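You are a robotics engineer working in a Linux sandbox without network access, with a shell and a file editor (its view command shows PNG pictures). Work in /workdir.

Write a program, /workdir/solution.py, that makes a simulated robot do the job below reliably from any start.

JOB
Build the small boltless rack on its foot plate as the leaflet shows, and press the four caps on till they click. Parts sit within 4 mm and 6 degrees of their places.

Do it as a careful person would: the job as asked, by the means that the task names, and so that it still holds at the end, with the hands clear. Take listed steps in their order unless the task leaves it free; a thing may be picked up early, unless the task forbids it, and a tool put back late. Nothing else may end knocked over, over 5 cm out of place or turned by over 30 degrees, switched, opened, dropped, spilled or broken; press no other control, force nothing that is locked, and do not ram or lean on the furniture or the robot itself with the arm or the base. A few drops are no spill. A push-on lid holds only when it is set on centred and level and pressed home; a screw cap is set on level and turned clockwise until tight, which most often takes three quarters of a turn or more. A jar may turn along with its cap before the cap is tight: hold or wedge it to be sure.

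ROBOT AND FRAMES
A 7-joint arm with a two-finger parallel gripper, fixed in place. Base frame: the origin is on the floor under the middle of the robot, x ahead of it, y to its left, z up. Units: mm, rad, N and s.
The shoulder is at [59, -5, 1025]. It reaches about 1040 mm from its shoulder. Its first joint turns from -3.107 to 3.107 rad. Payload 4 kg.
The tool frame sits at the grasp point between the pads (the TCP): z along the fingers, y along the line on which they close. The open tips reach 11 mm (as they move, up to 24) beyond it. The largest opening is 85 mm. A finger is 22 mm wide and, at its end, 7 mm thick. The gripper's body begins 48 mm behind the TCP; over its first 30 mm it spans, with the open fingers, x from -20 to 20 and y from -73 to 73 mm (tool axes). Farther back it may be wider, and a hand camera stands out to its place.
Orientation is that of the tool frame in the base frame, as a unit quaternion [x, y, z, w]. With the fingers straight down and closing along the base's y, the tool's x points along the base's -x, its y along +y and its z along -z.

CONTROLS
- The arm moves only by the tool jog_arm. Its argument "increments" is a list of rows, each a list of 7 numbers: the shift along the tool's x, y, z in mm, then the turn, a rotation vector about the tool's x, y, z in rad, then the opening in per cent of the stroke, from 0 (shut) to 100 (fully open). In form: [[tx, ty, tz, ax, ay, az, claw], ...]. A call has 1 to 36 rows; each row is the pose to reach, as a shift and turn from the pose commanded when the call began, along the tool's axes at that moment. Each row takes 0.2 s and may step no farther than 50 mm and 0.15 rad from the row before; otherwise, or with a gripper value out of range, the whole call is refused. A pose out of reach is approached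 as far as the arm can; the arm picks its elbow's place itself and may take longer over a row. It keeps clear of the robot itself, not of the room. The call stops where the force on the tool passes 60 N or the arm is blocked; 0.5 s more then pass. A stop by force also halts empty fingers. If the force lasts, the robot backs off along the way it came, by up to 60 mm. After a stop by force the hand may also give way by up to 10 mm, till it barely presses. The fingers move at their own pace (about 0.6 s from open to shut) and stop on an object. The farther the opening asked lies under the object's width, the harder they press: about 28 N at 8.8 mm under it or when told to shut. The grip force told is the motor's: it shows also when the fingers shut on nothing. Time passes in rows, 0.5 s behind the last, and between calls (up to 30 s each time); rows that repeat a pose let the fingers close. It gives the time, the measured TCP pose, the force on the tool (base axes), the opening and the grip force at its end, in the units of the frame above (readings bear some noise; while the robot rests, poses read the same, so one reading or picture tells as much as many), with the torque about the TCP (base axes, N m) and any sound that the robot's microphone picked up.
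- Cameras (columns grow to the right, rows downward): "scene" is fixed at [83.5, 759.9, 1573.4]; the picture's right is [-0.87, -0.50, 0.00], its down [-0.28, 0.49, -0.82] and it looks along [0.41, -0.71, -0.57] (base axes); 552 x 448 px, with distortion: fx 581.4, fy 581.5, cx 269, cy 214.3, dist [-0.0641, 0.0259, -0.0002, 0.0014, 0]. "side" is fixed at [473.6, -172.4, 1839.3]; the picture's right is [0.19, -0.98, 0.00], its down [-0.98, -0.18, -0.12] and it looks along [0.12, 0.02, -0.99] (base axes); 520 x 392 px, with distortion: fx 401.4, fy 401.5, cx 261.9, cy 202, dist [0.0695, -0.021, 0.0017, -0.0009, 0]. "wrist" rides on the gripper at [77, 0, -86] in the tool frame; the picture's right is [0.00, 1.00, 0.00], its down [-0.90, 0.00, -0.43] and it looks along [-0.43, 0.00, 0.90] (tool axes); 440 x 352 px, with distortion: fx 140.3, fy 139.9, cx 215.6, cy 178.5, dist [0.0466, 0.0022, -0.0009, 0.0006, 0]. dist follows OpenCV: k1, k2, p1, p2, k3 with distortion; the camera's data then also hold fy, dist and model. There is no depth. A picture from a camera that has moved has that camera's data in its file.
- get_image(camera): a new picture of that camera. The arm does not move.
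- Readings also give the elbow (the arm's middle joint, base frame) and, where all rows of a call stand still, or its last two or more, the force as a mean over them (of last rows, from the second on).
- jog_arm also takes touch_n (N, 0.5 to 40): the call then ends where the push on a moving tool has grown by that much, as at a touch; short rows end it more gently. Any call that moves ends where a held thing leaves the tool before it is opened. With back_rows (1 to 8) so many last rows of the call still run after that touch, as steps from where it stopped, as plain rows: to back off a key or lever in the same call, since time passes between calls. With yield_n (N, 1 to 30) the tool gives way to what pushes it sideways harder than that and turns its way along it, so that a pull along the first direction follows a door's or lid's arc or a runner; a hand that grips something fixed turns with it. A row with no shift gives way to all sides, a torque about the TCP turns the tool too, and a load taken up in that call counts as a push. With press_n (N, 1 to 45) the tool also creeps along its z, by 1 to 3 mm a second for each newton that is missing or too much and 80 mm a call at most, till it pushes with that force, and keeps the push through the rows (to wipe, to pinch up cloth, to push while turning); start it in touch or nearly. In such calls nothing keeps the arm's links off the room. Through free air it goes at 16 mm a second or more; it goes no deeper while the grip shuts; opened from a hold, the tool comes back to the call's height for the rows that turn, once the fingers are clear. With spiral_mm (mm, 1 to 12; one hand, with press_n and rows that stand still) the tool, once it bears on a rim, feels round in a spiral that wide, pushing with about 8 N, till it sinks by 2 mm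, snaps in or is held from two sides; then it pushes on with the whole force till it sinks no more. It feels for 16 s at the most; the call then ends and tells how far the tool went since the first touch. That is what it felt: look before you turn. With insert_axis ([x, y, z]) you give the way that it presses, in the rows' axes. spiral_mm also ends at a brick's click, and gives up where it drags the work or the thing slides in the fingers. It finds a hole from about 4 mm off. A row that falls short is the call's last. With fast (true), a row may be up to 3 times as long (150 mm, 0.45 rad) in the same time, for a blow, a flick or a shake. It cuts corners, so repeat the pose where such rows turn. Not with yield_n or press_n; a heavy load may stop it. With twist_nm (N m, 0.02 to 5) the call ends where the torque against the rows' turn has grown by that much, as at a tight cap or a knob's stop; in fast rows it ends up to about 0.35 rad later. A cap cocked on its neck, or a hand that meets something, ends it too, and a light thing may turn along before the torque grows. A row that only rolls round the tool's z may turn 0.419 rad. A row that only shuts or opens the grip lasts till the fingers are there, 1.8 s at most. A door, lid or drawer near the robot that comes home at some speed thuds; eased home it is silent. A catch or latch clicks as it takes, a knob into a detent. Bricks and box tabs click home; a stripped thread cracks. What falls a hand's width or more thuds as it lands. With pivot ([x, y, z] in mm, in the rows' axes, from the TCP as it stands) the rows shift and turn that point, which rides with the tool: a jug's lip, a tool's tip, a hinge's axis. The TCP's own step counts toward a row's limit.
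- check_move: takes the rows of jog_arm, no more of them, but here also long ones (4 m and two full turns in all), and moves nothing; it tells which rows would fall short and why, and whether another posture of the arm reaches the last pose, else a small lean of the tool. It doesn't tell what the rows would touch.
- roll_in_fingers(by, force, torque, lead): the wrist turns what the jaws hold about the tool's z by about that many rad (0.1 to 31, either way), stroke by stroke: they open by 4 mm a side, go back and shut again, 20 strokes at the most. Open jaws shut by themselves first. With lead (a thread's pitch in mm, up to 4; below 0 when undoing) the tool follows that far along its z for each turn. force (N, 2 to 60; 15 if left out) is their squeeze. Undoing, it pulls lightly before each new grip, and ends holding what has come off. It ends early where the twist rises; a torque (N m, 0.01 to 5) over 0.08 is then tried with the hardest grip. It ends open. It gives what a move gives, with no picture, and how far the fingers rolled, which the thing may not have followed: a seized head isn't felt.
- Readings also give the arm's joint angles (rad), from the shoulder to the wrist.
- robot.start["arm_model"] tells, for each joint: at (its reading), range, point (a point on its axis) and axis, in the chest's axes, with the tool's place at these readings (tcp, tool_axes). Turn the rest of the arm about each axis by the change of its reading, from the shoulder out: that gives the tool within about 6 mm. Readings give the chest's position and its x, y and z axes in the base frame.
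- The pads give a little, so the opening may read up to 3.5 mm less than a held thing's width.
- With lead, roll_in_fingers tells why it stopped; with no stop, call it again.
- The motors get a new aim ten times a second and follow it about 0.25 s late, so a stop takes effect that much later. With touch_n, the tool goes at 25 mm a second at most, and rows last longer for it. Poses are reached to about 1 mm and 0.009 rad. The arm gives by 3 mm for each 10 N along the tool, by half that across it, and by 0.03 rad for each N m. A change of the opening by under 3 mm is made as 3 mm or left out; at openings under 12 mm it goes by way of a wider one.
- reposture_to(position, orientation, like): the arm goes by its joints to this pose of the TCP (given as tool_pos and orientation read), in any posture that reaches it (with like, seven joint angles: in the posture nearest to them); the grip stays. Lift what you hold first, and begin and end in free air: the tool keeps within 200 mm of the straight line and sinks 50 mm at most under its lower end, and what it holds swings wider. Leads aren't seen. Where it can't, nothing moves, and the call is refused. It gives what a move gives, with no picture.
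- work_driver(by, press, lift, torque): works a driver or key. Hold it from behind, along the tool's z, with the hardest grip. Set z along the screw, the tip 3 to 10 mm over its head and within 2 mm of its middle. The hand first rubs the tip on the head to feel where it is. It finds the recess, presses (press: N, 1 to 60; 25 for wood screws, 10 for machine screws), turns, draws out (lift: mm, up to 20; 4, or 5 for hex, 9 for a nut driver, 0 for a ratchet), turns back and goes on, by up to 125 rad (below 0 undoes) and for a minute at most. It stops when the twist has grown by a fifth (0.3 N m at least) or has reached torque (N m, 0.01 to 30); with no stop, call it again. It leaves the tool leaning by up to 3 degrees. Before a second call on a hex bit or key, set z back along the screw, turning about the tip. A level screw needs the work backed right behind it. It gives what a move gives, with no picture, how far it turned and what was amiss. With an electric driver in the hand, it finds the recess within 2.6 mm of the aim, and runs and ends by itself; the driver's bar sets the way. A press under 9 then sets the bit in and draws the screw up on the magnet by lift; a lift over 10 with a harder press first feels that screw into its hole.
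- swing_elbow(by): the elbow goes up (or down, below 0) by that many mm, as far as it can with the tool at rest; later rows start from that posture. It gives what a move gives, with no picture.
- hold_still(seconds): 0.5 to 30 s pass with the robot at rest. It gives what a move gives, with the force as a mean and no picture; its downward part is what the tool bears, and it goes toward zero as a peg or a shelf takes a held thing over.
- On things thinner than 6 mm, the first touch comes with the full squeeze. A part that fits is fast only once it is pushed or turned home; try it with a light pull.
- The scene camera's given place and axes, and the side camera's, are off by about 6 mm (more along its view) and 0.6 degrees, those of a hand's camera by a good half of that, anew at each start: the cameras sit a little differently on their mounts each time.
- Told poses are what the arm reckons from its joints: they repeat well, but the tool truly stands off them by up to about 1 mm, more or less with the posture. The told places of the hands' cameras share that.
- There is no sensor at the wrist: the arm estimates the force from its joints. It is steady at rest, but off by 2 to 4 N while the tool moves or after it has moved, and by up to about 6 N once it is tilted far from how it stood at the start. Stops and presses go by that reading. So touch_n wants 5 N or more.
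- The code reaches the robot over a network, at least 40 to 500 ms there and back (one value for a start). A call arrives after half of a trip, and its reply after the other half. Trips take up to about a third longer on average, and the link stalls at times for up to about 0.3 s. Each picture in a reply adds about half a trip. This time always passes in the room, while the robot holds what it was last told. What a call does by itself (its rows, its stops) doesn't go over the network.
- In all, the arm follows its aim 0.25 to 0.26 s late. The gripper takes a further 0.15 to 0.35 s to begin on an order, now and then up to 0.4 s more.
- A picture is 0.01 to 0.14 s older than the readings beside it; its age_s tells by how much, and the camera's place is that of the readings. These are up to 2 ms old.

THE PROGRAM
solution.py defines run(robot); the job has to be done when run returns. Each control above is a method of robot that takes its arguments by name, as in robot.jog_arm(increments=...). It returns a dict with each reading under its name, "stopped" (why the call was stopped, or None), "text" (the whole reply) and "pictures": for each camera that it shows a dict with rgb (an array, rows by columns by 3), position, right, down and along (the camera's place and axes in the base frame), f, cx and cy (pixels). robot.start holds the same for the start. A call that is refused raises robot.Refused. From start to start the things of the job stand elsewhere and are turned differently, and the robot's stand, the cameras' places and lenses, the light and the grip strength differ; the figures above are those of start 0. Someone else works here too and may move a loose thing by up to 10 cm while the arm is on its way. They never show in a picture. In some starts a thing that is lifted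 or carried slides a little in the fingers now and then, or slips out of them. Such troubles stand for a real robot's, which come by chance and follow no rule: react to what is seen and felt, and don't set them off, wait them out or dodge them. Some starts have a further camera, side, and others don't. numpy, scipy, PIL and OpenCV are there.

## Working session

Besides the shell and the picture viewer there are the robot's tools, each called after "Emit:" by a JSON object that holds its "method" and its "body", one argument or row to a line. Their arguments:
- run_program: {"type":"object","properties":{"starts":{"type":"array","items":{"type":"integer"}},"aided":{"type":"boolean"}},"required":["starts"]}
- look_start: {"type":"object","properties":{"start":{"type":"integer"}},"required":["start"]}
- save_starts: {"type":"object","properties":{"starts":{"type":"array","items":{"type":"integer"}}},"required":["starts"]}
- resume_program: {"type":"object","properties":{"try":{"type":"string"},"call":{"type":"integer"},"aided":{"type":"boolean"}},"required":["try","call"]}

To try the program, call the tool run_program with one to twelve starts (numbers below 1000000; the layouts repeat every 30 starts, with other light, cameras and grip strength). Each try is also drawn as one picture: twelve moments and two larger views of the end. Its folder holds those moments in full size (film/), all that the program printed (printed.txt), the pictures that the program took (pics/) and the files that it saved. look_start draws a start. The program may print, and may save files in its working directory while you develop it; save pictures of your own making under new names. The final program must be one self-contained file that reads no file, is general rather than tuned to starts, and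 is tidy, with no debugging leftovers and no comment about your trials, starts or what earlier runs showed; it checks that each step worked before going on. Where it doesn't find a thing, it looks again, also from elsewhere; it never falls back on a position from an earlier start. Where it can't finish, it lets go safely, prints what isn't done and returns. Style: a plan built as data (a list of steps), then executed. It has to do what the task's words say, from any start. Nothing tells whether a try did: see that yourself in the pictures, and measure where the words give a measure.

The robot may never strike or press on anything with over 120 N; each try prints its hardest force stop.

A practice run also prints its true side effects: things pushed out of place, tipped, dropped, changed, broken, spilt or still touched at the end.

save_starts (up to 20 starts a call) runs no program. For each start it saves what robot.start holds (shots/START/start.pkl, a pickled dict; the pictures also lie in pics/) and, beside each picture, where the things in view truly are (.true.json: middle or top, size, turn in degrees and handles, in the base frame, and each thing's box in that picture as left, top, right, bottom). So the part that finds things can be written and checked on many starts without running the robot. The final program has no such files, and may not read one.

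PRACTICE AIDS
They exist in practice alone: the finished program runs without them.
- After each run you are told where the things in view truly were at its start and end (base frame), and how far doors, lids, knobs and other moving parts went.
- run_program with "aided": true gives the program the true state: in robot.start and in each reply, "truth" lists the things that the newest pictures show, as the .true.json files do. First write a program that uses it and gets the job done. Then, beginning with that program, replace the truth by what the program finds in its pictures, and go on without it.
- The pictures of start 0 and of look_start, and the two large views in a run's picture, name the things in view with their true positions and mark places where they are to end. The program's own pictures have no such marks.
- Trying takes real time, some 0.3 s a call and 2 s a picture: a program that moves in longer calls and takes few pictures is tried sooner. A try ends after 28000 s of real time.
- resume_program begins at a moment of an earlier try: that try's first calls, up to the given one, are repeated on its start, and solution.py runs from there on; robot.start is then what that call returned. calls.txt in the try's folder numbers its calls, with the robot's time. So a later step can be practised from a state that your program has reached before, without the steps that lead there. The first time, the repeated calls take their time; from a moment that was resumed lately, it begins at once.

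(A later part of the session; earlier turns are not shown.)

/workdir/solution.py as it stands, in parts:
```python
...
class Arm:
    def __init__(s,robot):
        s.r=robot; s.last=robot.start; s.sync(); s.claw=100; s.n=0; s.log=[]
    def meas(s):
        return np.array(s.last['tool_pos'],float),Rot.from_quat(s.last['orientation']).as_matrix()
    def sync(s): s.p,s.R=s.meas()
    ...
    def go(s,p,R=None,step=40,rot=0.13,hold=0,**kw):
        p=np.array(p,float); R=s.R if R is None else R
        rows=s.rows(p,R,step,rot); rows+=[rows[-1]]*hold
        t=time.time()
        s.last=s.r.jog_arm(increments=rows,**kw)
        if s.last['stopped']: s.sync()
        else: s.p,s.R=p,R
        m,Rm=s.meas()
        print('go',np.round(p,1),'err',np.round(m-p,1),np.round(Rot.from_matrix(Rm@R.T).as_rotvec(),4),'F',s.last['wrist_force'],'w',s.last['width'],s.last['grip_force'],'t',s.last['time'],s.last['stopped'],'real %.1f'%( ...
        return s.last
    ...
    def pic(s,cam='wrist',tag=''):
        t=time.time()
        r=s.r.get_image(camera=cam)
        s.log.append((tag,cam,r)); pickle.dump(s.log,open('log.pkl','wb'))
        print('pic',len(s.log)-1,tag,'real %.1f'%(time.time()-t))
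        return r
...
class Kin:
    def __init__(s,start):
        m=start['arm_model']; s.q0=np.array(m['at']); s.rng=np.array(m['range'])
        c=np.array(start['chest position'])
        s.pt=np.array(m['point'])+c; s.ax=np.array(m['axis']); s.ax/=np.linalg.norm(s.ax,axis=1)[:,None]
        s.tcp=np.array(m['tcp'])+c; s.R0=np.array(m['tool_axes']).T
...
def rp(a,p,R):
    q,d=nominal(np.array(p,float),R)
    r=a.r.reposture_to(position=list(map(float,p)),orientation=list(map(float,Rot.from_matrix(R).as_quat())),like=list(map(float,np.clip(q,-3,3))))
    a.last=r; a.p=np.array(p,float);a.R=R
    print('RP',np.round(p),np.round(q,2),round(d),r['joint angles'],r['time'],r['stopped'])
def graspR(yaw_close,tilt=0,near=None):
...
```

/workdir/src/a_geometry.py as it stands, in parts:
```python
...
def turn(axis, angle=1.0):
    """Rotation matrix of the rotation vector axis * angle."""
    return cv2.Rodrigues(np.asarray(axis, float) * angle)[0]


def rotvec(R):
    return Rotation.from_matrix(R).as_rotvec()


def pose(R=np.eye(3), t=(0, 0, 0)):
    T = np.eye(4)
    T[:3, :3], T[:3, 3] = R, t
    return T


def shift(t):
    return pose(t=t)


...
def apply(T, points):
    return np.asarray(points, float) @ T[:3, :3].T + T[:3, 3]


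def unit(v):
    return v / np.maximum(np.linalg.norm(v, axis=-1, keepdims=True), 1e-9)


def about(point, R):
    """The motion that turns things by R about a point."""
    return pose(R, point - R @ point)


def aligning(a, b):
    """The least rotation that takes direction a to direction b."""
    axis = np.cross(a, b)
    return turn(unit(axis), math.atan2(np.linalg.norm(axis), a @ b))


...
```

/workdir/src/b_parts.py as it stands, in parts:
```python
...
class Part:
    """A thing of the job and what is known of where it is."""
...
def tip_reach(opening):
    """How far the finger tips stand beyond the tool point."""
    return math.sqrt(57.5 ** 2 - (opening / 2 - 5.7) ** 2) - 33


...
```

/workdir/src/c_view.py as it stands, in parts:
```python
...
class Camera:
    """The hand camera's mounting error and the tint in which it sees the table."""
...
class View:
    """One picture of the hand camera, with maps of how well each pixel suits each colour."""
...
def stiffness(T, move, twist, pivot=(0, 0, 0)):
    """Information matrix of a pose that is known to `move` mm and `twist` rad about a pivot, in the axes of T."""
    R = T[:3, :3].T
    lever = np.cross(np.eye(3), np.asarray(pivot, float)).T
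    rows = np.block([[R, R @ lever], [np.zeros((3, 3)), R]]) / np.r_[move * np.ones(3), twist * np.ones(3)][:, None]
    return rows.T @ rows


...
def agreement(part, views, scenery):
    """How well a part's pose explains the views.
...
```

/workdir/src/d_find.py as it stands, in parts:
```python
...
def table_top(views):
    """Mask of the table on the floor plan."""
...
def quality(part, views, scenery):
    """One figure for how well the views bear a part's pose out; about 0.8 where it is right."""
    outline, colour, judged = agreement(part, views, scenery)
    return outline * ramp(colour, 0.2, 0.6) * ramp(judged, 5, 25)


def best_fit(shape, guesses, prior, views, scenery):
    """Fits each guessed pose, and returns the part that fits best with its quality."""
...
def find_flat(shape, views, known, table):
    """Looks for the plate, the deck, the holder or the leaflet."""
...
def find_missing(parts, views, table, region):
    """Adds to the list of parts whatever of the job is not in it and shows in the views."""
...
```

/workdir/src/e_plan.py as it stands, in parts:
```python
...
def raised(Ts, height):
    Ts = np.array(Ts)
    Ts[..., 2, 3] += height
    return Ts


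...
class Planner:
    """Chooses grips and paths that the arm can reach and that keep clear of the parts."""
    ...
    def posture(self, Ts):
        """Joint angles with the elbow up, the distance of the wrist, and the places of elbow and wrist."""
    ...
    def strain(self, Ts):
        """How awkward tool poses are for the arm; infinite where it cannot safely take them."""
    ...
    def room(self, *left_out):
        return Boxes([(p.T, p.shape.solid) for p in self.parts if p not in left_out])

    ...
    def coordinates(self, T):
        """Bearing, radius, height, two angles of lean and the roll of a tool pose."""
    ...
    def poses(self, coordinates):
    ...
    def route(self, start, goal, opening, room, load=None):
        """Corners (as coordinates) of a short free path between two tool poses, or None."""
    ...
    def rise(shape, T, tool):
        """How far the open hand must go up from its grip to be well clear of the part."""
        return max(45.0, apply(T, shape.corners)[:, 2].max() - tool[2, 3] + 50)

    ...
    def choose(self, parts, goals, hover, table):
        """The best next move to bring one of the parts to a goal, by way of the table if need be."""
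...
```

```bash
cd /workdir && cat > src/f_arm.py <<'EOF'
# ---------------------------------------------------------------- the arm


class Trouble(Exception):
    """Something did not go as expected; the scene needs a new look."""


class Arm:
    """The robot's controls, in terms of tool poses in the base frame."""

    def __init__(self, robot):
        self.robot, self.claw = robot, 100.0
        self.note(robot.start)
        joints = np.array(robot.start['arm_model']['point']) + robot.start['chest position']
        self.shoulder = np.r_[joints[0, :2], joints[1, 2]]

    def note(self, reply):
        self.tool = pose(Rotation.from_quat(reply['orientation']).as_matrix(), reply['tool_pos'])
        self.opening, self.joints = reply['width'], np.array(reply['joint angles'])
        self.force = np.array(reply['wrist_force'])

    def jog(self, Ts, **options):
        """One call through the poses. Returns the reply, whose 'stopped' tells of a touch."""
        steps = inv(self.tool) @ np.array(Ts)
        rows = np.c_[steps[:, :3, 3], rotvec(steps[:, :3, :3]), np.full(len(steps), self.claw)]
        try:
            reply = self.robot.jog_arm(increments=rows.tolist(), **options)
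        except self.robot.Refused as refusal:
            raise Trouble(f'a move was refused: {refusal}') from None
        self.note(reply)
        if 'left the tool' in (reply['stopped'] or ''):
            raise Trouble('the part fell out of the fingers')
        if 'out of reach' in reply['text']:
            raise Trouble('a pose was out of reach')
        if reply['stopped'] and not options:
            raise Trouble(f'the arm was stopped: {reply["stopped"]}')
        return reply

    def follow(self, Ts):
        """Goes through poses in free air, in as many calls as it takes."""
        while len(Ts):
            turned = np.linalg.norm(rotvec((inv(self.tool) @ Ts)[:, :3, :3]), axis=1)
            count = min(36, max(1, np.argmax(np.r_[turned, 9] > 2.6)))
            self.jog(Ts[:count])
            Ts = Ts[count:]

    def line(self, T, step):
        distance, angle = gap(self.tool, T)
        count = max(1, math.ceil(max(distance / step, angle / min(0.1, step / 100))))
        twist = rotvec(self.tool[:3, :3].T @ T[:3, :3])
        return np.array([pose(self.tool[:3, :3] @ turn(twist, s), (1 - s) * self.tool[:3, 3] + s * T[:3, 3])
                         for s in np.arange(1, count + 1) / count])

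    def move(self, T, step=20):
        self.follow(self.line(T, step))

    def reach(self, T):
        """Moves to a near pose and takes up what the arm is left short by."""
        for _ in range(3):
            distance, angle = gap(self.tool, T)
            if distance < 0.3 and angle < 0.003:
                return
            self.move(T, 10)

    def feel(self, T, force=7, step=2.5):
        """Moves straight to a pose unless something is touched first; tells whether it was."""
        while True:
            path = self.line(T, step)
            if self.jog(path[:36], touch_n=force)['stopped']:
                return True
            if len(path) <= 36:
                return False

    def grip(self, opening):
        """Sets the fingers; zero squeezes."""
        self.claw = min(100.0, opening / 0.85)
        self.jog([self.tool] * 3)

    def reposture(self, T, joints):
        """Goes to a pose by the joints, into the posture nearest to the given one."""
        try:
            self.note(self.robot.reposture_to(position=T[:3, 3].tolist(), like=joints.tolist(),
                                              orientation=Rotation.from_matrix(T[:3, :3]).as_quat().tolist()))
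        except self.robot.Refused:
            return False
        return True

    def picture(self):
        return self.robot.get_image(camera='wrist')['pictures']['wrist'], self.tool, self.opening


EOF
cat > src/g_build.py <<'EOF'
# ---------------------------------------------------------------- the job

BEAM_DROP, DECK_DROP, CAP_DEPTH = 14.4, 8.0, 14.0
# How far above its seat a part is lined up, and how high above it it may catch on a rim.
HOVER = {POST: 42.0, BEAM: 68.0, DECK: 54.0, CAP: 24.0}
SEATED = {POST: 5.0, BEAM: 4.0, DECK: 3.5, CAP: 9.0}
HOME = (0, 500, 1060, 0, -0.2, 0)
SURVEY = [(math.radians(bearing), 450, 1030, 0, 0, roll)
          for bearing, roll in ((52, -0.3), (30, 0.5), (8, -0.5), (-14, 0.5), (-36, -0.5), (-54, 0.3))] + \
         [(math.radians(bearing), 660, 1010, 0, -0.4, roll)
          for bearing, roll in ((-44, -0.2), (-26, 0.4), (-8, -0.4), (10, 0.4), (28, -0.4), (46, 0.2))]

Step = namedtuple('Step', 'title action shape place')


def turns(shape):
    """The turns that leave a shape as it is."""
    count = 4 if shape is CAP else 2
    return [pose(turn(Z, 2 * np.pi * k / count)) for k in range(count)]


def search_pattern(shape):
    """Offsets in the seat's axes at which a part is tried, nearest first."""
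    rings = [(0, 1), (1.3, 6), (2.6, 10)]
    return [radius * np.array([math.cos(a), math.sin(a), 0])
            for radius, count in rings for a in np.arange(count) * 2 * np.pi / count]


class Builder:
    """Knows where the parts are, and carries out the steps of the plan."""

    def __init__(self, robot):
        self.arm = Arm(robot)
        self.parts, self.camera, self.table = [], None, None
        self.planner = Planner(self.arm.shoulder, self.parts)
        self.held = self.in_hand = None

    # ---- where things are and belong

    def all(self, shape):
        return [p for p in self.parts if p.shape is shape]

    def nominal(self, shape, place):
        """Where the leaflet puts a part; a place is a pair of signs along and across the plate."""
        beam = SOCKET_FLOOR + POCKET_TOP - BEAM_DROP
        height = {POST: SOCKET_FLOOR, BEAM: beam, DECK: beam + 24 - DECK_DROP,
                  CAP: SOCKET_FLOOR + POST_LENGTH - CAP_DEPTH}[shape]
        return self.all(PLATE)[0].T @ shift((SOCKET_X * place[0], SOCKET_Y * place[1], height))

    def at(self, shape, place):
        """The part that sits at a place of the rack, if any."""
        for part in self.all(shape):
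            for T in self.nominal(shape, place) @ np.array(turns(shape)):
                distance, angle = gap(part.T, T)
                if distance < (9 if shape is CAP else 5.5) and angle < 0.16:
                    return part
        return None

    def fitted(self):
        places = list(itertools.product((-1, 0, 1), repeat=2))
        return [p for shape in (POST, BEAM, DECK, CAP) for place in places
                if sum(map(abs, place)) == {BEAM: 1, DECK: 0}.get(shape, 2) and (p := self.at(shape, place))]

    def bearers(self, shape, place):
        """The parts that take a part at this place."""
        if shape is POST:
            return self.all(PLATE)
        wanted = {CAP: [(POST, place)], BEAM: [(POST, (i, place[1])) for i in (-1, 1)],
                  DECK: [(BEAM, (0, j)) for j in (-1, 1)] + [(POST, c) for c in itertools.product((-1, 1), repeat=2)]}
        parts = [self.at(*bearer) for bearer in wanted[shape]]
        if None in parts:
            raise Trouble(f'what should bear the {shape.name} is not in place')
        return parts

    def seat(self, shape, place, bearers):
        """Where a part goes, given how its bearers stand."""
        T = self.nominal(shape, place)
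        if shape is CAP:
            return bearers[0].T @ shift((0, 0, POST_LENGTH - CAP_DEPTH))
        if shape is BEAM:
            ends = [min(apply(post.T, [(s * 13, 0, POCKET_TOP) for s in (-1, 1)]),
                        key=lambda p: np.linalg.norm(p - T[:3, 3])) for post in bearers]
            along = unit((ends[1] - ends[0]) * (1, 1, 0))
            return pose(aligning(T[:3, 0], along) @ T[:3, :3], np.r_[np.mean(ends, 0)[:2], T[2, 3]])
        if shape is DECK:
            beams, posts = [inv(T) @ p.T for p in bearers[:2]], [inv(T) @ p.T for p in bearers[2:]]
            yaw = np.mean([math.atan(B[1, 0] / B[0, 0]) for B in beams])
            return T @ pose(turn(Z, yaw), (np.mean([P[0, 3] for P in posts]), np.mean([B[1, 3] for B in beams]), 0))
        return T

    # ---- looking

    def look(self):
        return View(self.camera, *self.arm.picture())

    def go_home(self):
        """Raises the empty hand and brings the arm into its usual posture."""
        if self.arm.tool[2, 3] < 1000:
            bearing = self.planner.coordinates(self.arm.tool)[0]
            self.travel(self.planner.poses((bearing, *HOME[1:]))[0])
        here = self.planner.coordinates(self.arm.tool)
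        if abs(self.arm.joints[2]) > 1 or self.arm.joints[1] < 0 or abs(self.arm.joints[6]) > 1.8:
            home = self.planner.poses((np.clip(here[0], -0.8, 0.8), *HOME[1:]))
            if not self.arm.reposture(home[0], self.planner.posture(home)[0][0]):
                here[5] += 2 * np.pi * np.sign(self.arm.joints[6]) * (here[5] * self.arm.joints[6] < -2)
                self.arm.follow(self.planner.poses(np.linspace(here, (here[0], *HOME[1:]), 34)[1:]))
                self.arm.reposture(home[0], self.planner.posture(home)[0][0])

    def survey(self, skew=0.0):
        """Looks the whole table over, checks the known parts and finds the others."""
        self.go_home()
        self.arm.grip(85)
        stations = np.array(SURVEY) + (skew, 0, 0, 0, 0, 0)
        shots = []
        for T in self.planner.poses(stations):
            self.travel(T)
            shots.append(self.arm.picture())
        first = self.camera is None
        if first:
            self.camera = Camera([picture for picture, _, _ in shots])
        views = [View(self.camera, *shot) for shot in shots]
        if first:
            self.table = table_top(views)
            large = [p for shape in (PLATE, DECK) if (p := find_flat(shape, views, [], self.table))]
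            fit({p: RESTING for p in large}, views, [], (3, 3, 2, 1.5, 1, 1, 0.7), calibrate=True)
        self.review(views)
        near = np.linalg.norm(FLOOR_PLAN - self.arm.shoulder[:2], axis=2) < 980
        find_missing(self.parts, views, self.table, ndimage.binary_dilation(self.table, iterations=3) & near)
        if first:
            fit({p: RESTING for p in self.parts if p.shape is not LEAFLET}, views, self.parts, (1.5, 1, 0.7), True)
        if not self.all(PLATE):
            raise Trouble('the foot plate was not found')

    def review(self, views):
        """Forgets the parts that are no longer where they were."""
        for part in list(self.parts):
            trial = Part(part.shape, part.T)
            others = [p for p in self.parts if p is not part]
            fit({trial: RESTING}, views, others, (2, 1.5, 1, 0.7))
            outline, colour, judged = agreement(trial, views, others)
            if judged > 40 and (outline < 0.45 or colour < 0.4):
                self.parts.remove(part)
            elif judged > 40:
                part.T = trial.T

    def confirm(self, part, view):
        """Corrects a resting part's pose from a near view."""
        others = [p for p in self.parts if p is not part]
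        trial = Part(part.shape, part.T)
        fit({trial: RESTING}, [view], others, (4, 3, 2, 1.5, 1, 0.7))
        if quality(trial, [view], others) < 0.4:
            raise Trouble(f'the {part.shape.name} is not where it was')
        part.T = trial.T

    def see_held(self, view, move):
        """Finds how the part sits in the fingers, where it may have slid."""
        part, others = self.held, [p for p in self.parts if p is not self.held]
        part.T = view.tool @ self.in_hand
        pivot = apply(part.T, move.contact) - part.centre
        fit({part: stiffness(view.tool, (0.6, 0.3, 0.6), (0.006, 0.01, 0.008), pivot)}, [view], others, (1.5, 1, 0.7))
        guesses = [shift(-drop * Z) @ about(part.centre + pivot, turn(view.tool[:3, 1], angle)) @ part.T
                   for drop in (0, 5, 10) for angle in (0, -0.07, 0.07, -0.16, 0.16)]
        slid, score = best_fit(part.shape, guesses, stiffness(view.tool, (3, 0.3, 4), (0.006, 0.1, 0.008), pivot),
                               [view], others)
        if score > quality(part, [view], others) + 0.12:
            part.T = slid.T
        self.in_hand = inv(view.tool) @ part.T

    def see_rack(self, view, parts):
        """Corrects the poses of the plate and of the given parts on it from a near view."""
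        plate = self.all(PLATE)[0]
        rack, before = self.fitted(), plate.T
        fit({plate: stiffness(np.eye(4), (2, 2, 0.5), (0.002, 0.002, 0.01))}, [view], self.parts, (2, 1.5, 1, 0.7))
        for part in rack:
            if part is not self.held:
                part.T = plate.T @ inv(before) @ part.T
        tie = stiffness(np.eye(4), (0.8, 0.8, 0.2), (0.003, 0.003, 0.03))
        fit({p: tie for p in parts if p is not plate}, [view], self.parts, (1.5, 1, 0.7))

    # ---- moving

    def travel(self, T):
        """Takes the hand, and what it holds, along a free path to a pose."""
        load = apply(self.in_hand, self.held.shape.points) if self.held else None
        corners = self.planner.route(self.arm.tool, T, self.arm.opening, self.planner.room(self.held), load)
        if corners is None:
            raise Trouble('there is no free path')
        path = []
        for p, q in zip(corners, corners[1:]):
            ends = self.planner.poses([p, q])
            size = max(np.linalg.norm((q - p)[:3] * (max(p[1], q[1]), 1, 1)) / 42,
                       (abs(q[0] - p[0]) + np.linalg.norm(q[3:5] - p[3:5]) + abs(q[5] - p[5])) / 0.13)
            shares = np.linspace(0, 1, math.ceil(1.3 * size) + 2)[1:]
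            path += [p + (q - p) * s for s in shares - 0.3 * np.sin(2 * np.pi * shares) / (2 * np.pi)]
        self.arm.follow(self.planner.poses(path))
        if self.held:
            self.held.T = self.arm.tool @ self.in_hand

    def take(self, move):
        """Looks at the part from above its grip, grips it and lifts it."""
        part, arm = move.part, self.arm
        arm.grip(move.opening)
        self.travel(raised(part.T @ move.roll @ move.G, move.rise))
        self.confirm(part, self.look())
        tool = part.T @ move.roll @ move.G
        arm.reach(raised(tool, move.rise))
        if arm.feel(tool, 10, 5):
            arm.move(raised(tool, move.rise))
            raise Trouble(f'the hand met something on its way down to the {part.shape.name}')
        offset = inv(arm.tool) @ part.T @ move.G
        arm.grip(0)
        if not max(1.2, move.width - 3.5) < arm.opening < move.width + 2.5:
            arm.grip(move.opening)
            arm.move(raised(tool, move.rise))
            raise Trouble(f'the fingers did not close on the {part.shape.name}')
        self.held, self.in_hand = part, inv(move.G)
        arm.move(raised(arm.tool, 30), 8)

    def let_go(self, width):
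        """Opens the fingers and withdraws the hand upward."""
        part, arm = self.held, self.arm
        part.T, self.held = arm.tool @ self.in_hand, None
        arm.grip(max(13, width + 7))
        arm.move(raised(arm.tool, self.planner.rise(part.shape, part.T, arm.tool)), 10)

    def set_down(self, move):
        """Puts the held part on the table, to be gripped anew."""
        self.travel(raised(move.goal @ inv(self.in_hand), 20))
        self.see_held(self.look(), move)
        self.arm.reach(raised(move.goal @ inv(self.in_hand), 12))
        self.arm.feel(raised(move.goal @ inv(self.in_hand), -3), 6, 1.5)
        self.let_go(move.width)
        move.part.T = move.goal

    def insert(self, move, shape, place):
        """Lines the held part up over its seat by sight, and lowers it in by feel."""
        arm, bearers = self.arm, self.bearers(shape, place)
        variant = inv(self.seat(shape, place, bearers)) @ move.goal

        def target(height, offset=(0, 0, 0)):
            return raised(self.seat(shape, place, bearers) @ shift(offset) @ variant @ inv(self.in_hand), height)

        self.travel(target(HOVER[shape]))
        for _ in range(3):
            view = self.look()
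            self.see_held(view, move)
            self.see_rack(view, bearers)
            distance, angle = gap(arm.tool, target(HOVER[shape]))
            arm.reach(target(HOVER[shape]))
            if distance < 2.5 and angle < 0.02:
                break
        height = HOVER[shape]
        for offset in search_pattern(shape):
            arm.reach(target(height, offset))
            arm.feel(target(-3, offset))
            height = arm.tool[2, 3] - target(0)[2, 3]
            if height < SEATED[shape]:
                return self.let_go(move.width)
            height += 4
            arm.move(raised(arm.tool, 6), 6)
        raise Trouble(f'the {shape.name} would not go in')

    # ---- the steps

    def put(self, shape, place):
        """Brings a loose part to its place on the rack, by way of the table if it must be gripped anew."""
        for _ in range(4):
            if self.at(shape, place):
                return
            if abs(self.arm.joints[2]) > 1.3:
                self.go_home()
            seat = self.seat(shape, place, self.bearers(shape, place))
            tips = (0, -0.08, 0.08, -0.16, 0.16, -0.24, 0.24) if shape is BEAM else (0,)
            goals = [(seat @ S @ about(10 * Z, turn(X, tip)), 2 * (tip != 0) + 12 * abs(tip))
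                     for S in turns(shape) for tip in tips]
            fitted = self.fitted()
            loose = [p for p in self.all(shape) if p not in fitted]
            move = self.planner.choose(loose, goals, HOVER[shape], self.table)
            if move is None:
                raise Trouble(f'no {shape.name} can be reached' if loose else f'no loose {shape.name} was found')
            self.take(move)
            if move.final:
                self.insert(move, shape, place)
                move.part.T = self.seat(shape, place, self.bearers(shape, place))
                view = self.look()
                self.see_rack(view, [])
                self.confirm(move.part, view)
            else:
                self.set_down(move)
        raise Trouble(f'the {shape.name} is not at its place')

    def press(self, shape, place):
        """Presses a cap home with the tips of the shut fingers."""
        cap, arm = self.at(CAP, place), self.arm
        top = apply(cap.T, (0, 0, 17))
        tools = self.planner.poses([(0, 0, 0, 0, -lean, roll) for lean in (0, 0.2, 0.4, 0.6) for roll in (0,)])
        tools = pose(turn(Z, self.planner.coordinates(cap.T)[0])) @ tools
        tools[:, :3, 3] = top - tools[:, :3, :3] @ (0, 0, tip_reach(0)) + np.outer(9 * np.abs(tools[:, 2, 0]), Z)
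        tool = tools[np.argmin(self.planner.strain(raised(tools, 15)))]
        arm.grip(0)
        self.travel(raised(tool, 15))
        arm.reach(raised(tool, 15))
        arm.feel(raised(tool, -30), 35, 1.5)
        arm.move(raised(tool, 40), 10)

    def recover(self):
        """Gets the hand empty and free after trouble."""
        arm = self.arm
        if self.held and arm.opening > 1.2:
            raise SystemExit
        if self.held:
            self.parts.remove(self.held)
            self.held = None

    def make_plan(self):
        """The steps in the leaflet's order; places far from the robot come first."""
        def far_first(shape, places):
            return sorted(places, key=lambda p: -np.linalg.norm(self.nominal(shape, p)[:2, 3] - self.arm.shoulder[:2]))

        corners = far_first(POST, itertools.product((-1, 1), repeat=2))
        plan = [Step(f'stand post {n}', 'put', POST, c) for n, c in enumerate(corners, 1)]
        plan += [Step(f'hook in beam {n}', 'put', BEAM, s) for n, s in enumerate(far_first(BEAM, [(0, -1), (0, 1)]), 1)]
        plan += [Step('lay the deck on', 'put', DECK, (0, 0))]
        for n, corner in enumerate(corners, 1):
            plan += [Step(f'set cap {n} on', 'put', CAP, corner), Step(f'press cap {n} home', 'press', CAP, corner)]
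        return plan


def run(robot):
    builder = Builder(robot)
    builder.survey()
    for step in builder.make_plan():
        for attempt in range(3):
            try:
                getattr(builder, step.action)(step.shape, step.place)
                break
            except Trouble as trouble:
                print(f'{step.title}: {trouble}')
                builder.recover()
                builder.survey()
        else:
            return
EOF
cat > debug_tail.py <<'EOF'


# ================================================================ development logging
import pickle, time, traceback
_LOG=open('log.txt','w'); _SHOTS=[]; _ST={'t':0,'truth':None,'b':None,'n':0}
np.set_printoptions(precision=2,suppress=True,linewidth=200)
def _log(*a): print('%6.1f'%_ST['t'],*a,file=_LOG,flush=True)
def _snap(b): return [(p.shape.name,p.T.copy(),p is b.held) for p in b.parts]
def _d(A,B):
    return '%s %s'%(np.round(B[:3,3]-A[:3,3],1).tolist(),np.round(np.degrees(rotvec(B[:3,:3]@A[:3,:3].T)),1).tolist())
class _Robot:
    def __init__(s,r): s.r=r; s.start=r.start; s.Refused=r.Refused
    def __getattr__(s,k):
        def f(**a):
            _ST['n']+=1
            try: r=getattr(s.r,k)(**a)
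            except s.Refused as e: _log('REFUSED',k,str(e)[:200]); raise
            _ST['t']=r.get('time',_ST['t'])
            if k=='get_image': _ST['truth']=r.get('truth')
            else:
                extra=[l for l in r['text'].split('\n') if not l.startswith(('time','tool_pos','orientation','wrist_','width','grip_force','joint','elbow','chest','truth'))]
                o={x:y for x,y in a.items() if x not in('increments','position','orientation','like')}
                _log('   .%d'%_ST['n'],k[:3],len(a.get('increments',[])),o or '',r['tool_pos'],'F',r['wrist_force'],'w',r['width'],'q3 %.1f'%r['joint angles'][2],' | '.join(extra)[:260])
            return r
        return f
def _wrap(cls,name,after=None,before=None):
    old=getattr(cls,name)
    def f(self,*a,**k):
        c=before(self,*a,**k) if before else None
        r=old(self,*a,**k)
        if after: after(self,r,c,*a,**k)
        return r
    setattr(cls,name,f)
def _pic(arm,r,c):
    b=_ST['b']; _SHOTS.append(1)
    pickle.dump(dict(shot=r,parts=_snap(b),error=b.camera and b.camera.error,tint=b.camera and b.camera.tint,in_hand=b.in_hand,truth=_ST['truth'],t=_ST['t'],call=_ST['n']),open('s%03d.pkl'%(len(_SHOTS)-1),'wb'))
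    _log('  PIC',len(_SHOTS)-1)
_wrap(Arm,'picture',_pic)
_wrap(Builder,'__init__',lambda b,r,c,robot:_ST.update(b=b))
def _sv(b,r,c,*a,**k):
    _log('SURVEY cpu %.0f'%(time.process_time()-c),'cam',b.camera.error[:3,3],np.degrees(rotvec(b.camera.error[:3,:3])),' '.join('%s%s'%(p.shape.name[:4],np.round(p.centre).astype(int).tolist())+('t%d'%np.degrees(np.arccos(min(1,p.T[2,2]))) if p.T[2,2]<.999 and p.shape is not LEAFLET else '') for p in b.parts).replace(', ',','))
    pickle.dump(dict(parts=_snap(b),error=b.camera.error,table=b.table),open('survey%03d.pkl'%len(_SHOTS),'wb'))
_wrap(Builder,'survey',_sv,lambda b,*a,**k:time.process_time())
_wrap(Builder,'put',None,lambda b,s,p:_log('PUT',s.name,p))
_wrap(Builder,'press',None,lambda b,s,p:_log('PRESS',p))
def _lean(T): return np.degrees(np.arccos(np.clip(-T[2,2],-1,1)))
_wrap(Builder,'take',None,lambda b,m:_log(' TAKE',np.round(m.part.centre),'contact',m.contact,'close',np.abs(m.G[:3,1]).argmax(),'lean %.0f/%.0f'%(_lean(m.part.T@m.G),_lean(m.goal@m.G)),'roll %.2f'%gap(m.roll,np.eye(4))[1],'open',m.opening,'final' if m.final else 'stopover %s'%np.round(m.goal[:3,3])))
_wrap(Builder,'confirm',lambda b,r,c,p,v:_log('  confirm',p.shape.name,_d(c,p.T),np.array(agreement(p,[v],b.parts))),lambda b,p,v:p.T)
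_wrap(Builder,'see_held',lambda b,r,c,v,m:_log('  held',_d(c,b.held.T),np.array(agreement(b.held,[v],b.parts))),lambda b,v,m:v.tool@b.in_hand)
_wrap(Builder,'see_rack',lambda b,r,c,v,ps:_log('  rack',' ; '.join(p.shape.name[:4]+' '+_d(T,p.T)+' q%.2f/%d'%agreement(p,[v],b.parts)[::2] for p,T in c)),lambda b,v,ps:[(p,p.T) for p in dict.fromkeys(b.all(PLATE)+list(ps))])
_feel=Arm.feel
def _f(arm,T,*a,**k):
    r=_feel(arm,T,*a,**k); _log('  feel',r,'left',_d(T,arm.tool)); return r
Arm.feel=_f
_oi=Trouble.__init__
Trouble.__init__=lambda s,*a:(_log('TROUBLE',*a),Exception.__init__(s,*a))[1]
_run=run
def run(robot):
    try: _run(_Robot(robot))
    except BaseException: _log(traceback.format_exc()); print(traceback.format_exc()[-600:])
    _log('END')
    if _ST['b']: pickle.dump(_snap(_ST['b']),open('end.pkl','wb'))
EOF
cat > build.sh <<'EOF'
#!/bin/bash
cd /workdir
if [ "$1" = final ]; then cat src/*.py > solution.py; else cat src/*.py debug_tail.py > solution.py; fi
python -c "import solution" && echo built
EOF
chmod +x build.sh; ./build.sh
```

```text
built
```

Emit:
{"method": "run_program", "body": {
  "starts": [21,8,3,2],
  "aided": true
}}

```text
start 21: the program ran to its end; ended at 652 s after 331 calls; force stops 0; side effects: none; picture: runs/009_start21/film.png
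truly, at the start (base frame, mm): rack foot plate middle [613.0, -94.0, 761.0], turned 94.0 degrees; rack post middle [426.0, 23.0, 820.0], turned 178.0 degrees; rack post middle [563.0, 336.0, 820.0], turned -59.0 degrees; rack post middle [492.0, 355.0, 820.0], turned -161.0 degrees; rack post middle [623.0, 371.0, 820.0], turned 122.0 degrees; rack beam middle [524.0, -391.0, 752.0], turned 85.0 degrees; rack beam middle [390.0, -263.0, 752.0], turned -78.0 degrees; rack deck middle [711.0, -407.0, 758.0], turned 1.0 degrees; post cap middle [419.0, 317.0, 748.0], turned 53.0 degrees; post cap middle [381.0, 110.0, 748.0], turned 24.0 degrees; post cap middle [805.0, 189.0, 748.0], turned -2.0 degrees; post cap middle [379.0, -66.0, 748.0], turned 50.0 degrees; post holder middle [623.0, 230.0, 760.0], turned -90.0 degrees
truly, at the end (base frame, mm): rack foot plate middle [613.0, -94.0, 761.0], turned 94.0 degrees; rack post middle [561.0, -217.0, 832.0], turned 93.0 degrees; rack post middle [681.0, -209.0, 832.0], turned -86.0 degrees; rack post middle [665.0, 30.0, 832.0], turned 94.0 degrees; rack post middle [545.0, 22.0, 832.0], turned 94.0 degrees; rack beam middle [673.0, -90.0, 863.0], turned 94.0 degrees; rack beam middle [554.0, -97.0, 863.0], turned -86.0 degrees; rack deck middle [613.0, -94.0, 885.0], turned 94.0 degrees; post cap middle [545.0, 22.0, 908.0], turned 3.0 degrees; post cap middle [681.0, -209.0, 909.0], turned 94.0 degrees; post cap middle [561.0, -217.0, 908.0], turned -87.0 degrees; post cap middle [665.0, 30.0, 908.0], turned 4.0 degrees; post holder middle [623.0, 230.0, 760.0], turned -90.0 degrees; rack leaflet middle [879.0, -77.0, 873.0], turned -90.0 degrees
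set cap 4 on: no loose cap was found

start 8: the program ran to its end; ended at 567 s after 294 calls; force stops 0; side effects: rk cap2 is still touched; picture: runs/009_start8/film.png
truly, at the start (base frame, mm): rack foot plate middle [604.0, -120.0, 761.0], turned 178.0 degrees; rack post middle [713.0, 141.0, 820.0], turned -26.0 degrees; rack post middle [700.0, 52.0, 820.0], turned -47.0 degrees; rack post middle [562.0, 219.0, 820.0], turned -92.0 degrees; rack post middle [629.0, 324.0, 820.0], turned -146.0 degrees; rack beam middle [566.0, -345.0, 752.0], turned -75.0 degrees; rack beam middle [498.0, -350.0, 752.0], turned -95.0 degrees; rack deck middle [753.0, -418.0, 758.0], turned -92.0 degrees; post cap middle [505.0, 118.0, 748.0], turned -96.0 degrees; post cap middle [532.0, 33.0, 748.0], turned -35.0 degrees; post cap middle [524.0, 311.0, 748.0], turned -163.0 degrees; post cap middle [501.0, 224.0, 748.0], turned -65.0 degrees
truly, at the end (base frame, mm): rack foot plate middle [604.0, -120.0, 761.0], turned 178.0 degrees; rack post middle [487.0, -55.0, 832.0], turned -2.0 degrees; rack post middle [726.0, -65.0, 832.0], turned -2.0 degrees; rack post middle [482.0, -175.0, 832.0], turned 178.0 degrees; rack post middle [722.0, -185.0, 832.0], turned 178.0 degrees; rack beam middle [602.0, -180.0, 863.0], turned -3.0 degrees; rack beam middle [606.0, -61.0, 863.0], turned -3.0 degrees; rack deck middle [604.0, -120.0, 885.0], turned 177.0 degrees; post cap middle [505.0, 118.0, 748.0], turned -96.0 degrees; post cap middle [532.0, 33.0, 748.0], turned -35.0 degrees; post cap middle [720.0, -184.0, 926.0], turned 92.0 degrees; post cap middle [501.0, 224.0, 748.0], turned -65.0 degrees; rack leaflet middle [937.0, 13.0, 873.0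], turned -82.0 degrees
set cap 1 on: the cap would not go in
py", line 1431, in put
    self.insert(move, shape, place)
    ~~~~~~~~~~~^^^^^^^^^^^^^^^^^^^^
  File "solution.py", line 1409, in insert
    raise Trouble(f'the {shape.name} would not go in')
<run_path>.Trouble: the cap would not go in

During handling of the above exception, another exception occurred:

Traceback (most recent call last):
  File "solution.py", line 1549, in run
    try: _run(_Robot(robot))
         ~~~~^^^^^^^^^^^^^^^
  File "solution.py", line 1487, in run
    builder.recover()
    ~~~~~~~~~~~~~~~^^
  File "solution.py", line 1458, in recover
    raise SystemExit
SystemExit

start 3: the program ran to its end; ended at 296 s after 196 calls; force stops 0; side effects: rk post1 is still touched; picture: runs/009_start3/film.png
truly, at the start (base frame, mm): rack foot plate middle [575.0, -122.0, 761.0], turned -102.0 degrees; rack post middle [613.0, 159.0, 836.0], turned 163.0 degrees; rack post middle [724.0, -156.0, 820.0], turned 151.0 degrees; rack post middle [731.0, -32.0, 820.0], turned 49.0 degrees; rack post middle [455.0, 99.0, 820.0], turned -102.0 degrees; rack beam middle [565.0, -468.0, 752.0], turned 87.0 degrees; rack beam middle [485.0, -489.0, 752.0], turned -85.0 degrees; rack deck middle [729.0, -399.0, 758.0], turned -13.0 degrees; post cap middle [775.0, 121.0, 748.0], turned -62.0 degrees; post cap middle [509.0, 229.0, 748.0], turned -103.0 degrees; post cap middle [431.0, 253.0, 748.0], turned 162.0 degrees; post cap middle [500.0, -319.0, 748.0], turned -4.0 degrees; post holder middle [621.0, 156.0, 760.0], turned -90.0 degrees
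truly, at the end (base frame, mm): rack foot plate middle [575.0, -122.0, 761.0], turned -102.0 degrees; rack post middle [659.0, -17.0, 832.0], turned 78.0 degrees; rack post middle [545.0, 8.0, 868.0], turned -102.0 degrees; rack post middle [492.0, -227.0, 832.0], turned 78.0 degrees; rack post middle [609.0, -252.0, 832.0], turned -102.0 degrees; rack beam middle [565.0, -468.0, 752.0], turned 87.0 degrees; rack beam middle [485.0, -489.0, 752.0], turned -85.0 degrees; rack deck middle [729.0, -399.0, 758.0], turned -13.0 degrees; post cap middle [775.0, 121.0, 748.0], turned -62.0 degrees; post cap middle [509.0, 229.0, 748.0], turned -103.0 degrees; post cap middle [431.0, 253.0, 748.0], turned 162.0 degrees; post cap middle [500.0, -319.0, 748.0], turned -4.0 degrees; post holder middle [621.0, 156.0, 760.0], turned -90.0 degrees; rack leaflet middle [929.0, -60.0, 873.0], turned -85.0 degrees
stand post 4: the post would not go in
y", line 1431, in put
    self.insert(move, shape, place)
    ~~~~~~~~~~~^^^^^^^^^^^^^^^^^^^^
  File "solution.py", line 1409, in insert
    raise Trouble(f'the {shape.name} would not go in')
<run_path>.Trouble: the post would not go in

During handling of the above exception, another exception occurred:

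Traceback (most recent call last):
  File "solution.py", line 1549, in run
    try: _run(_Robot(robot))
         ~~~~^^^^^^^^^^^^^^^
  File "solution.py", line 1487, in run
    builder.recover()
    ~~~~~~~~~~~~~~~^^
  File "solution.py", line 1458, in recover
    raise SystemExit
SystemExit

start 2: the program ran to its end; ended at 539 s after 311 calls; force stops 0; side effects: none; picture: runs/009_start2/film.png
truly, at the start (base frame, mm): rack foot plate middle [555.0, -137.0, 761.0], turned -62.0 degrees; rack post middle [499.0, 118.0, 820.0], turned 107.0 degrees; rack post middle [584.0, 151.0, 820.0], turned -138.0 degrees; rack post middle [437.0, 191.0, 756.0], turned 85.0 degrees; rack post middle [775.0, 179.0, 820.0], turned -79.0 degrees; rack beam middle [514.0, -437.0, 752.0], turned -95.0 degrees; rack beam middle [462.0, -471.0, 752.0], turned -97.0 degrees; rack deck middle [680.0, -476.0, 758.0], turned -53.0 degrees; post cap middle [802.0, 272.0, 748.0], turned 39.0 degrees; post cap middle [766.0, 119.0, 748.0], turned 76.0 degrees; post cap middle [579.0, 213.0, 748.0], turned 131.0 degrees; post cap middle [473.0, 299.0, 748.0], turned 91.0 degrees; post holder middle [673.0, 130.0, 760.0], turned -90.0 degrees
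truly, at the end (base frame, mm): rack foot plate middle [555.0, -137.0, 761.0], turned -62.0 degrees; rack post middle [664.0, -214.0, 832.0], turned 118.0 degrees; rack post middle [559.0, -271.0, 832.0], turned 118.0 degrees; rack post middle [446.0, -60.0, 832.0], turned 118.0 degrees; rack post middle [552.0, -3.0, 832.0], turned -62.0 degrees; rack beam middle [503.0, -165.0, 863.0], turned -62.0 degrees; rack beam middle [608.0, -109.0, 863.0], turned -62.0 degrees; rack deck middle [555.0, -137.0, 885.0], turned -62.0 degrees; post cap middle [446.0, -60.0, 908.0], turned -62.0 degrees; post cap middle [552.0, -3.0, 908.0], turned 118.0 degrees; post cap middle [664.0, -214.0, 908.0], turned 118.0 degrees; post cap middle [558.0, -271.0, 908.0], turned 27.0 degrees; post holder middle [673.0, 130.0, 760.0], turned -90.0 degrees
```

```bash
cd /workdir; grep -v "^ *[0-9.]* *\.[0-9]* jog" runs/009_start2/log.txt | grep -v PIC | cut -c1-230 | head -75; grep -A9 -m1 PRESS runs/009_start2/log.txt | cut -c1-250
```

```text
   8.0    .1 rep 0  [522.4, 190.2, 1060.4] F [1.3, -3.8, 1.5] w 85.1 q3 -0.0 
  49.5 SURVEY cpu 42 cam [0.64 0.78 1.8 ] [-0.   -0.17 -0.23] foot[557,-138,761] leaf[983,-73,837] post[676,130,760] deck[681,-477,758] beam[464,-472,752] beam[515,-439,752] post[777,179,820] post[586,151,820] post[439,191,754]t85
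  49.5 PUT post (-1, -1)
  49.5  TAKE [501. 118. 820.] contact [  0.   0. 148.] close 0 lean 0/0 roll 0.00 open 42.0 final
  84.8   confirm post [-0.4, 0.0, -0.0] [0.0, -0.0, 1.7] [ 0.55  0.89 95.27]
  90.2   feel False left [-0.1, 0.3, -0.5] [0.1, 0.1, -0.4]
  97.6   held [-0.0, -0.4, 0.1] [-0.1, -0.0, -0.0] [ 0.6   0.82 73.47]
  97.6   rack foot [-0.2, -0.8, -0.1] [-0.0, -0.0, 0.2] q0.73/118
 107.1   feel False left [-0.5, -0.1, 3.0] [0.0, 0.1, -0.1]
 111.0   rack foot [0.2, 0.2, -0.1] [0.0, -0.0, 0.1] q0.70/136
 111.0   confirm post [-1.3, -0.4, 0.0] [0.0, 0.0, -0.6] [ 0.74  0.96 89.16]
 111.0 PUT post (-1, 1)
 111.0  TAKE [586. 151. 820.] contact [  0.   0. 148.] close 1 lean 0/0 roll 0.00 open 42.0 final
 116.7   confirm post [-0.7, -0.7, -0.0] [0.0, 0.0, -0.5] [ 0.67  0.86 73.11]
 122.0   feel False left [0.1, 0.7, -0.0] [-0.0, -0.3, 0.1]
 130.9   held [-0.4, 0.5, 0.0] [0.2, 0.1, -0.0] [ 0.32  0.79 61.82]
 130.9   rack foot [-0.8, 0.5, -0.0] [-0.0, -0.0, -0.2] q0.62/81
 140.4   feel False left [-0.5, -0.2, 3.6] [-0.1, 0.1, 0.1]
 144.2   rack foot [-0.0, 0.2, 0.0] [0.0, 0.0, -0.2] q0.56/83
 144.2   confirm post [-0.5, 1.1, -0.0] [-0.0, -0.0, -0.8] [ 0.43  0.83 65.91]
 144.2 PUT post (1, -1)
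 144.2  TAKE [777. 179. 820.] contact [  0.   0. 136.] close 0 lean 11/11 roll 0.00 open 42.0 final
 151.3   confirm post [-0.8, -0.5, 0.0] [-0.0, -0.0, 0.4] [ 0.83  0.94 86.3 ]
 158.8   feel False left [-0.0, 0.1, -0.5] [-0.3, -0.1, -0.1]
 165.5   held [-0.2, 0.0, 0.1] [0.1, 0.1, -0.1] [ 0.53  0.79 62.78]
 165.5   rack foot [1.0, -0.1, 0.0] [-0.0, -0.0, 0.1] q0.83/97
 175.1   feel True left [-0.1, -0.2, 3.1] [0.1, 0.0, -0.3]
 178.8   rack foot [0.2, -0.3, -0.0] [0.0, 0.0, -0.0] q0.77/111
 178.8   confirm post [-1.2, 0.0, -0.0] [0.0, 0.0, 0.4] [ 0.73  0.93 79.42]
 178.8 PUT post (1, 1)
 178.8  TAKE [439. 191. 754.] contact [  0.   0. 148.] close 1 lean 29/56 roll 0.00 open 42.0 final
 185.1   confirm post [0.0, -0.1, 0.1] [0.0, -0.0, 0.1] [  0.96   1.   131.52]
 190.4   feel False left [0.6, 0.2, -0.7] [-0.3, 0.2, -0.2]
 200.6   held [0.7, 2.1, 0.3] [0.7, -0.2, -0.2] [  0.65   0.85 120.7 ]
 200.6   rack foot [-1.1, 2.0, -0.2] [-0.0, -0.0, 0.0] q0.87/91
 203.4   held [-0.6, -0.4, 0.4] [-0.1, 0.3, 0.1] [  0.68   0.85 118.69]
 203.4   rack foot [0.1, 0.2, 0.0] [0.0, -0.0, 0.1] q0.93/91
 212.8   feel False left [-0.1, -0.9, 2.0] [0.2, 0.0, -0.1]
 216.6   rack foot [-0.4, 0.0, -0.0] [0.0, 0.0, -0.1] q0.88/85
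 216.6   confirm post [0.3, -1.1, -0.0] [0.0, -0.0, 0.1] [  0.82   0.98 114.71]
 216.6 PUT beam (0, -1)
 216.6  TAKE [ 464. -472.  752.] contact [ 0.  0. 12.] close 1 lean 0/0 roll 0.00 open 34.0 final
 231.5   confirm beam [-1.1, 0.7, -0.0] [-0.0, 0.0, 0.2] [  1.     1.   142.58]
 236.6   feel False left [-0.4, 0.1, -0.4] [0.5, 0.3, -0.1]
 244.6   held [0.3, 0.2, -0.2] [0.1, 0.2, 0.1] [ 0.92  0.9  83.  ]
 244.6   rack foot [0.9, -0.9, -0.1] [0.0, -0.0, 0.1] q0.72/78 ; post [1.2, -0.8, -0.0] [0.0, -0.0, 0.1] q0.89/24 ; post [0.7, -0.9, -0.0] [0.0, -0.0, 0.1] q0.00/0
 247.3   held [-0.1, -0.0, -0.1] [0.2, 0.1, -0.1] [ 0.94  0.9  82.  ]
 247.3   rack foot [-0.1, -0.3, -0.1] [0.0, -0.0, 0.1] q0.73/83 ; post [0.1, -0.1, -0.0] [0.0, -0.0, 0.3] q0.73/30 ; post [-0.4, -0.4, -0.1] [0.0, -0.0, 0.1] q0.44/10
 259.3   feel True left [0.4, 0.1, 2.4] [0.3, 0.1, -0.2]
 262.5   rack foot [-0.5, -0.1, -0.1] [0.0, -0.0, -0.0] q0.74/102
 262.5   confirm beam [1.4, -0.3, 0.0] [0.0, 0.0, -0.3] [  0.94   1.   142.86]
 262.5 PUT beam (0, 1)
 262.5  TAKE [ 515. -439.  752.] contact [ 0.  0. 12.] close 1 lean 0/0 roll 0.00 open 34.0 final
 269.5   confirm beam [-0.5, 1.1, 0.0] [-0.0, 0.0, 0.1] [  1.     1.   142.07]
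 274.6   feel False left [0.0, 1.2, -0.8] [0.3, 0.0, 0.2]
 281.5   held [0.1, 0.1, -0.0] [-0.0, 0.0, -0.1] [ 0.94  0.93 83.  ]
 281.5   rack foot [0.4, -0.1, -0.0] [-0.0, -0.0, -0.1] q0.72/73 ; post [-0.3, -0.4, -0.0] [0.0, -0.0, -0.2] q0.72/29 ; post [0.6, 0.2, -0.1] [-0.0, -0.0, -0.1] q0.04/11
 293.2   feel False left [0.1, 0.5, 2.8] [0.1, 0.0, -0.1]
 296.9   rack foot [-0.1, -0.4, 0.1] [-0.0, -0.0, 0.2] q0.75/99
 296.9   confirm beam [0.5, 0.2, 0.0] [0.0, 0.0, -0.1] [  0.93   0.96 138.79]
 296.9 PUT deck (0, 0)
 296.9  TAKE [ 681. -477.  758.] contact [85.3  0.  24. ] close 0 lean 11/11 roll 0.00 open 25.0 final
 307.8   confirm deck [-0.0, -1.1, 0.1] [-0.1, -0.0, 0.1] [  0.8    0.97 181.38]
 313.0   feel False left [0.4, 0.5, -0.2] [0.1, -0.1, -0.2]
 322.1   held [-0.0, -0.6, -0.6] [0.5, -0.5, 0.1] [  0.63   0.92 114.34]
 322.1   rack foot [0.3, -0.5, -0.0] [-0.0, -0.0, 0.0] q0.52/6 ; beam [0.3, -0.5, -0.0] [-0.0, -0.0, 0.0] q0.00/0 ; beam [0.3, -0.6, -0.0] [-0.0, -0.0, 0.0] q0.00/0 ; post [0.3, -0.5, -0.0] [-0.0, -0.0, 0.0] q0.00/0 ; post [0.4, -
 332.5   feel False left [0.5, 0.4, 3.7] [0.0, -0.7, 0.0]
 336.1   rack foot [-2.0, -0.9, -0.0] [-0.0, 0.0, -0.2] q0.75/34
 336.1   confirm deck [2.7, 1.5, 0.1] [-0.0, -0.0, 0.2] [  0.63   0.98 185.44]
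 336.1 PUT cap (-1, -1)
 336.1  TAKE [581. 214. 748.] contact [0.  0.  8.5] close 0 lean 0/0 roll 0.00 open 49.0 final
 346.0   confirm cap [-2.1, 0.7, -0.0] [-0.0, -0.0, -0.8] [ 0.93  0.91 51.49]
 351.0   feel False left [-0.3, -0.5, 0.1] [0.0, -0.2, -0.0]
 358.9   held [-1.2, 2.6, -2.8] [4.7, 2.4, 0.1] [ 0.99  0.99 29.62]
 358.9   rack foot [1.1, 1.4, 0.0] [-0.0, -0.0, 0.1] q0.52/57 ; post [1.9, 2.4, 0.0] [-0.0, 0.0, 1.0] q0.75/47
 379.2 PRESS (-1, -1)
 381.1    .213 jog 3  [664.4, -214.3, 970.0] F [1.7, -1.9, 0.9] w 0.0 q3 0.3 mean force: [1.7, -2.01, 0.81]
 383.7    .214 jog 10  [666.1, -214.2, 952.9] F [1.5, -2.5, 0.8] w 0.0 q3 0.1 
 384.5    .215 jog 1  [666.0, -214.0, 953.2] F [1.3, -2.6, 1.0] w 0.0 q3 0.1 
 385.3    .216 jog 1  [666.0, -214.0, 953.2] F [0.6, -1.6, 1.6] w 0.0 q3 0.1 
 386.1    .217 jog 1  [666.0, -214.1, 953.4] F [2.2, -2.8, 0.7] w 0.0 q3 0.1 
 392.7    .218 jog 31 {'touch_n': 35} [666.4, -213.7, 940.6] F [-0.7, -2.1, 4.1] w 0.0 q3 0.1 heard: snap | stopped in row 30: the force on the tool changed by as much as was asked; the commanded pose now lies on the row's line, as far along as the t
 392.7   feel True left [0.5, 0.3, 32.3] [0.2, -0.3, 0.1]
 394.1    .219 jog 4  [665.6, -214.0, 977.9] F [3.0, -1.7, 0.0] w 0.0 q3 0.1 
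 394.1 PUT cap (-1, 1)
```

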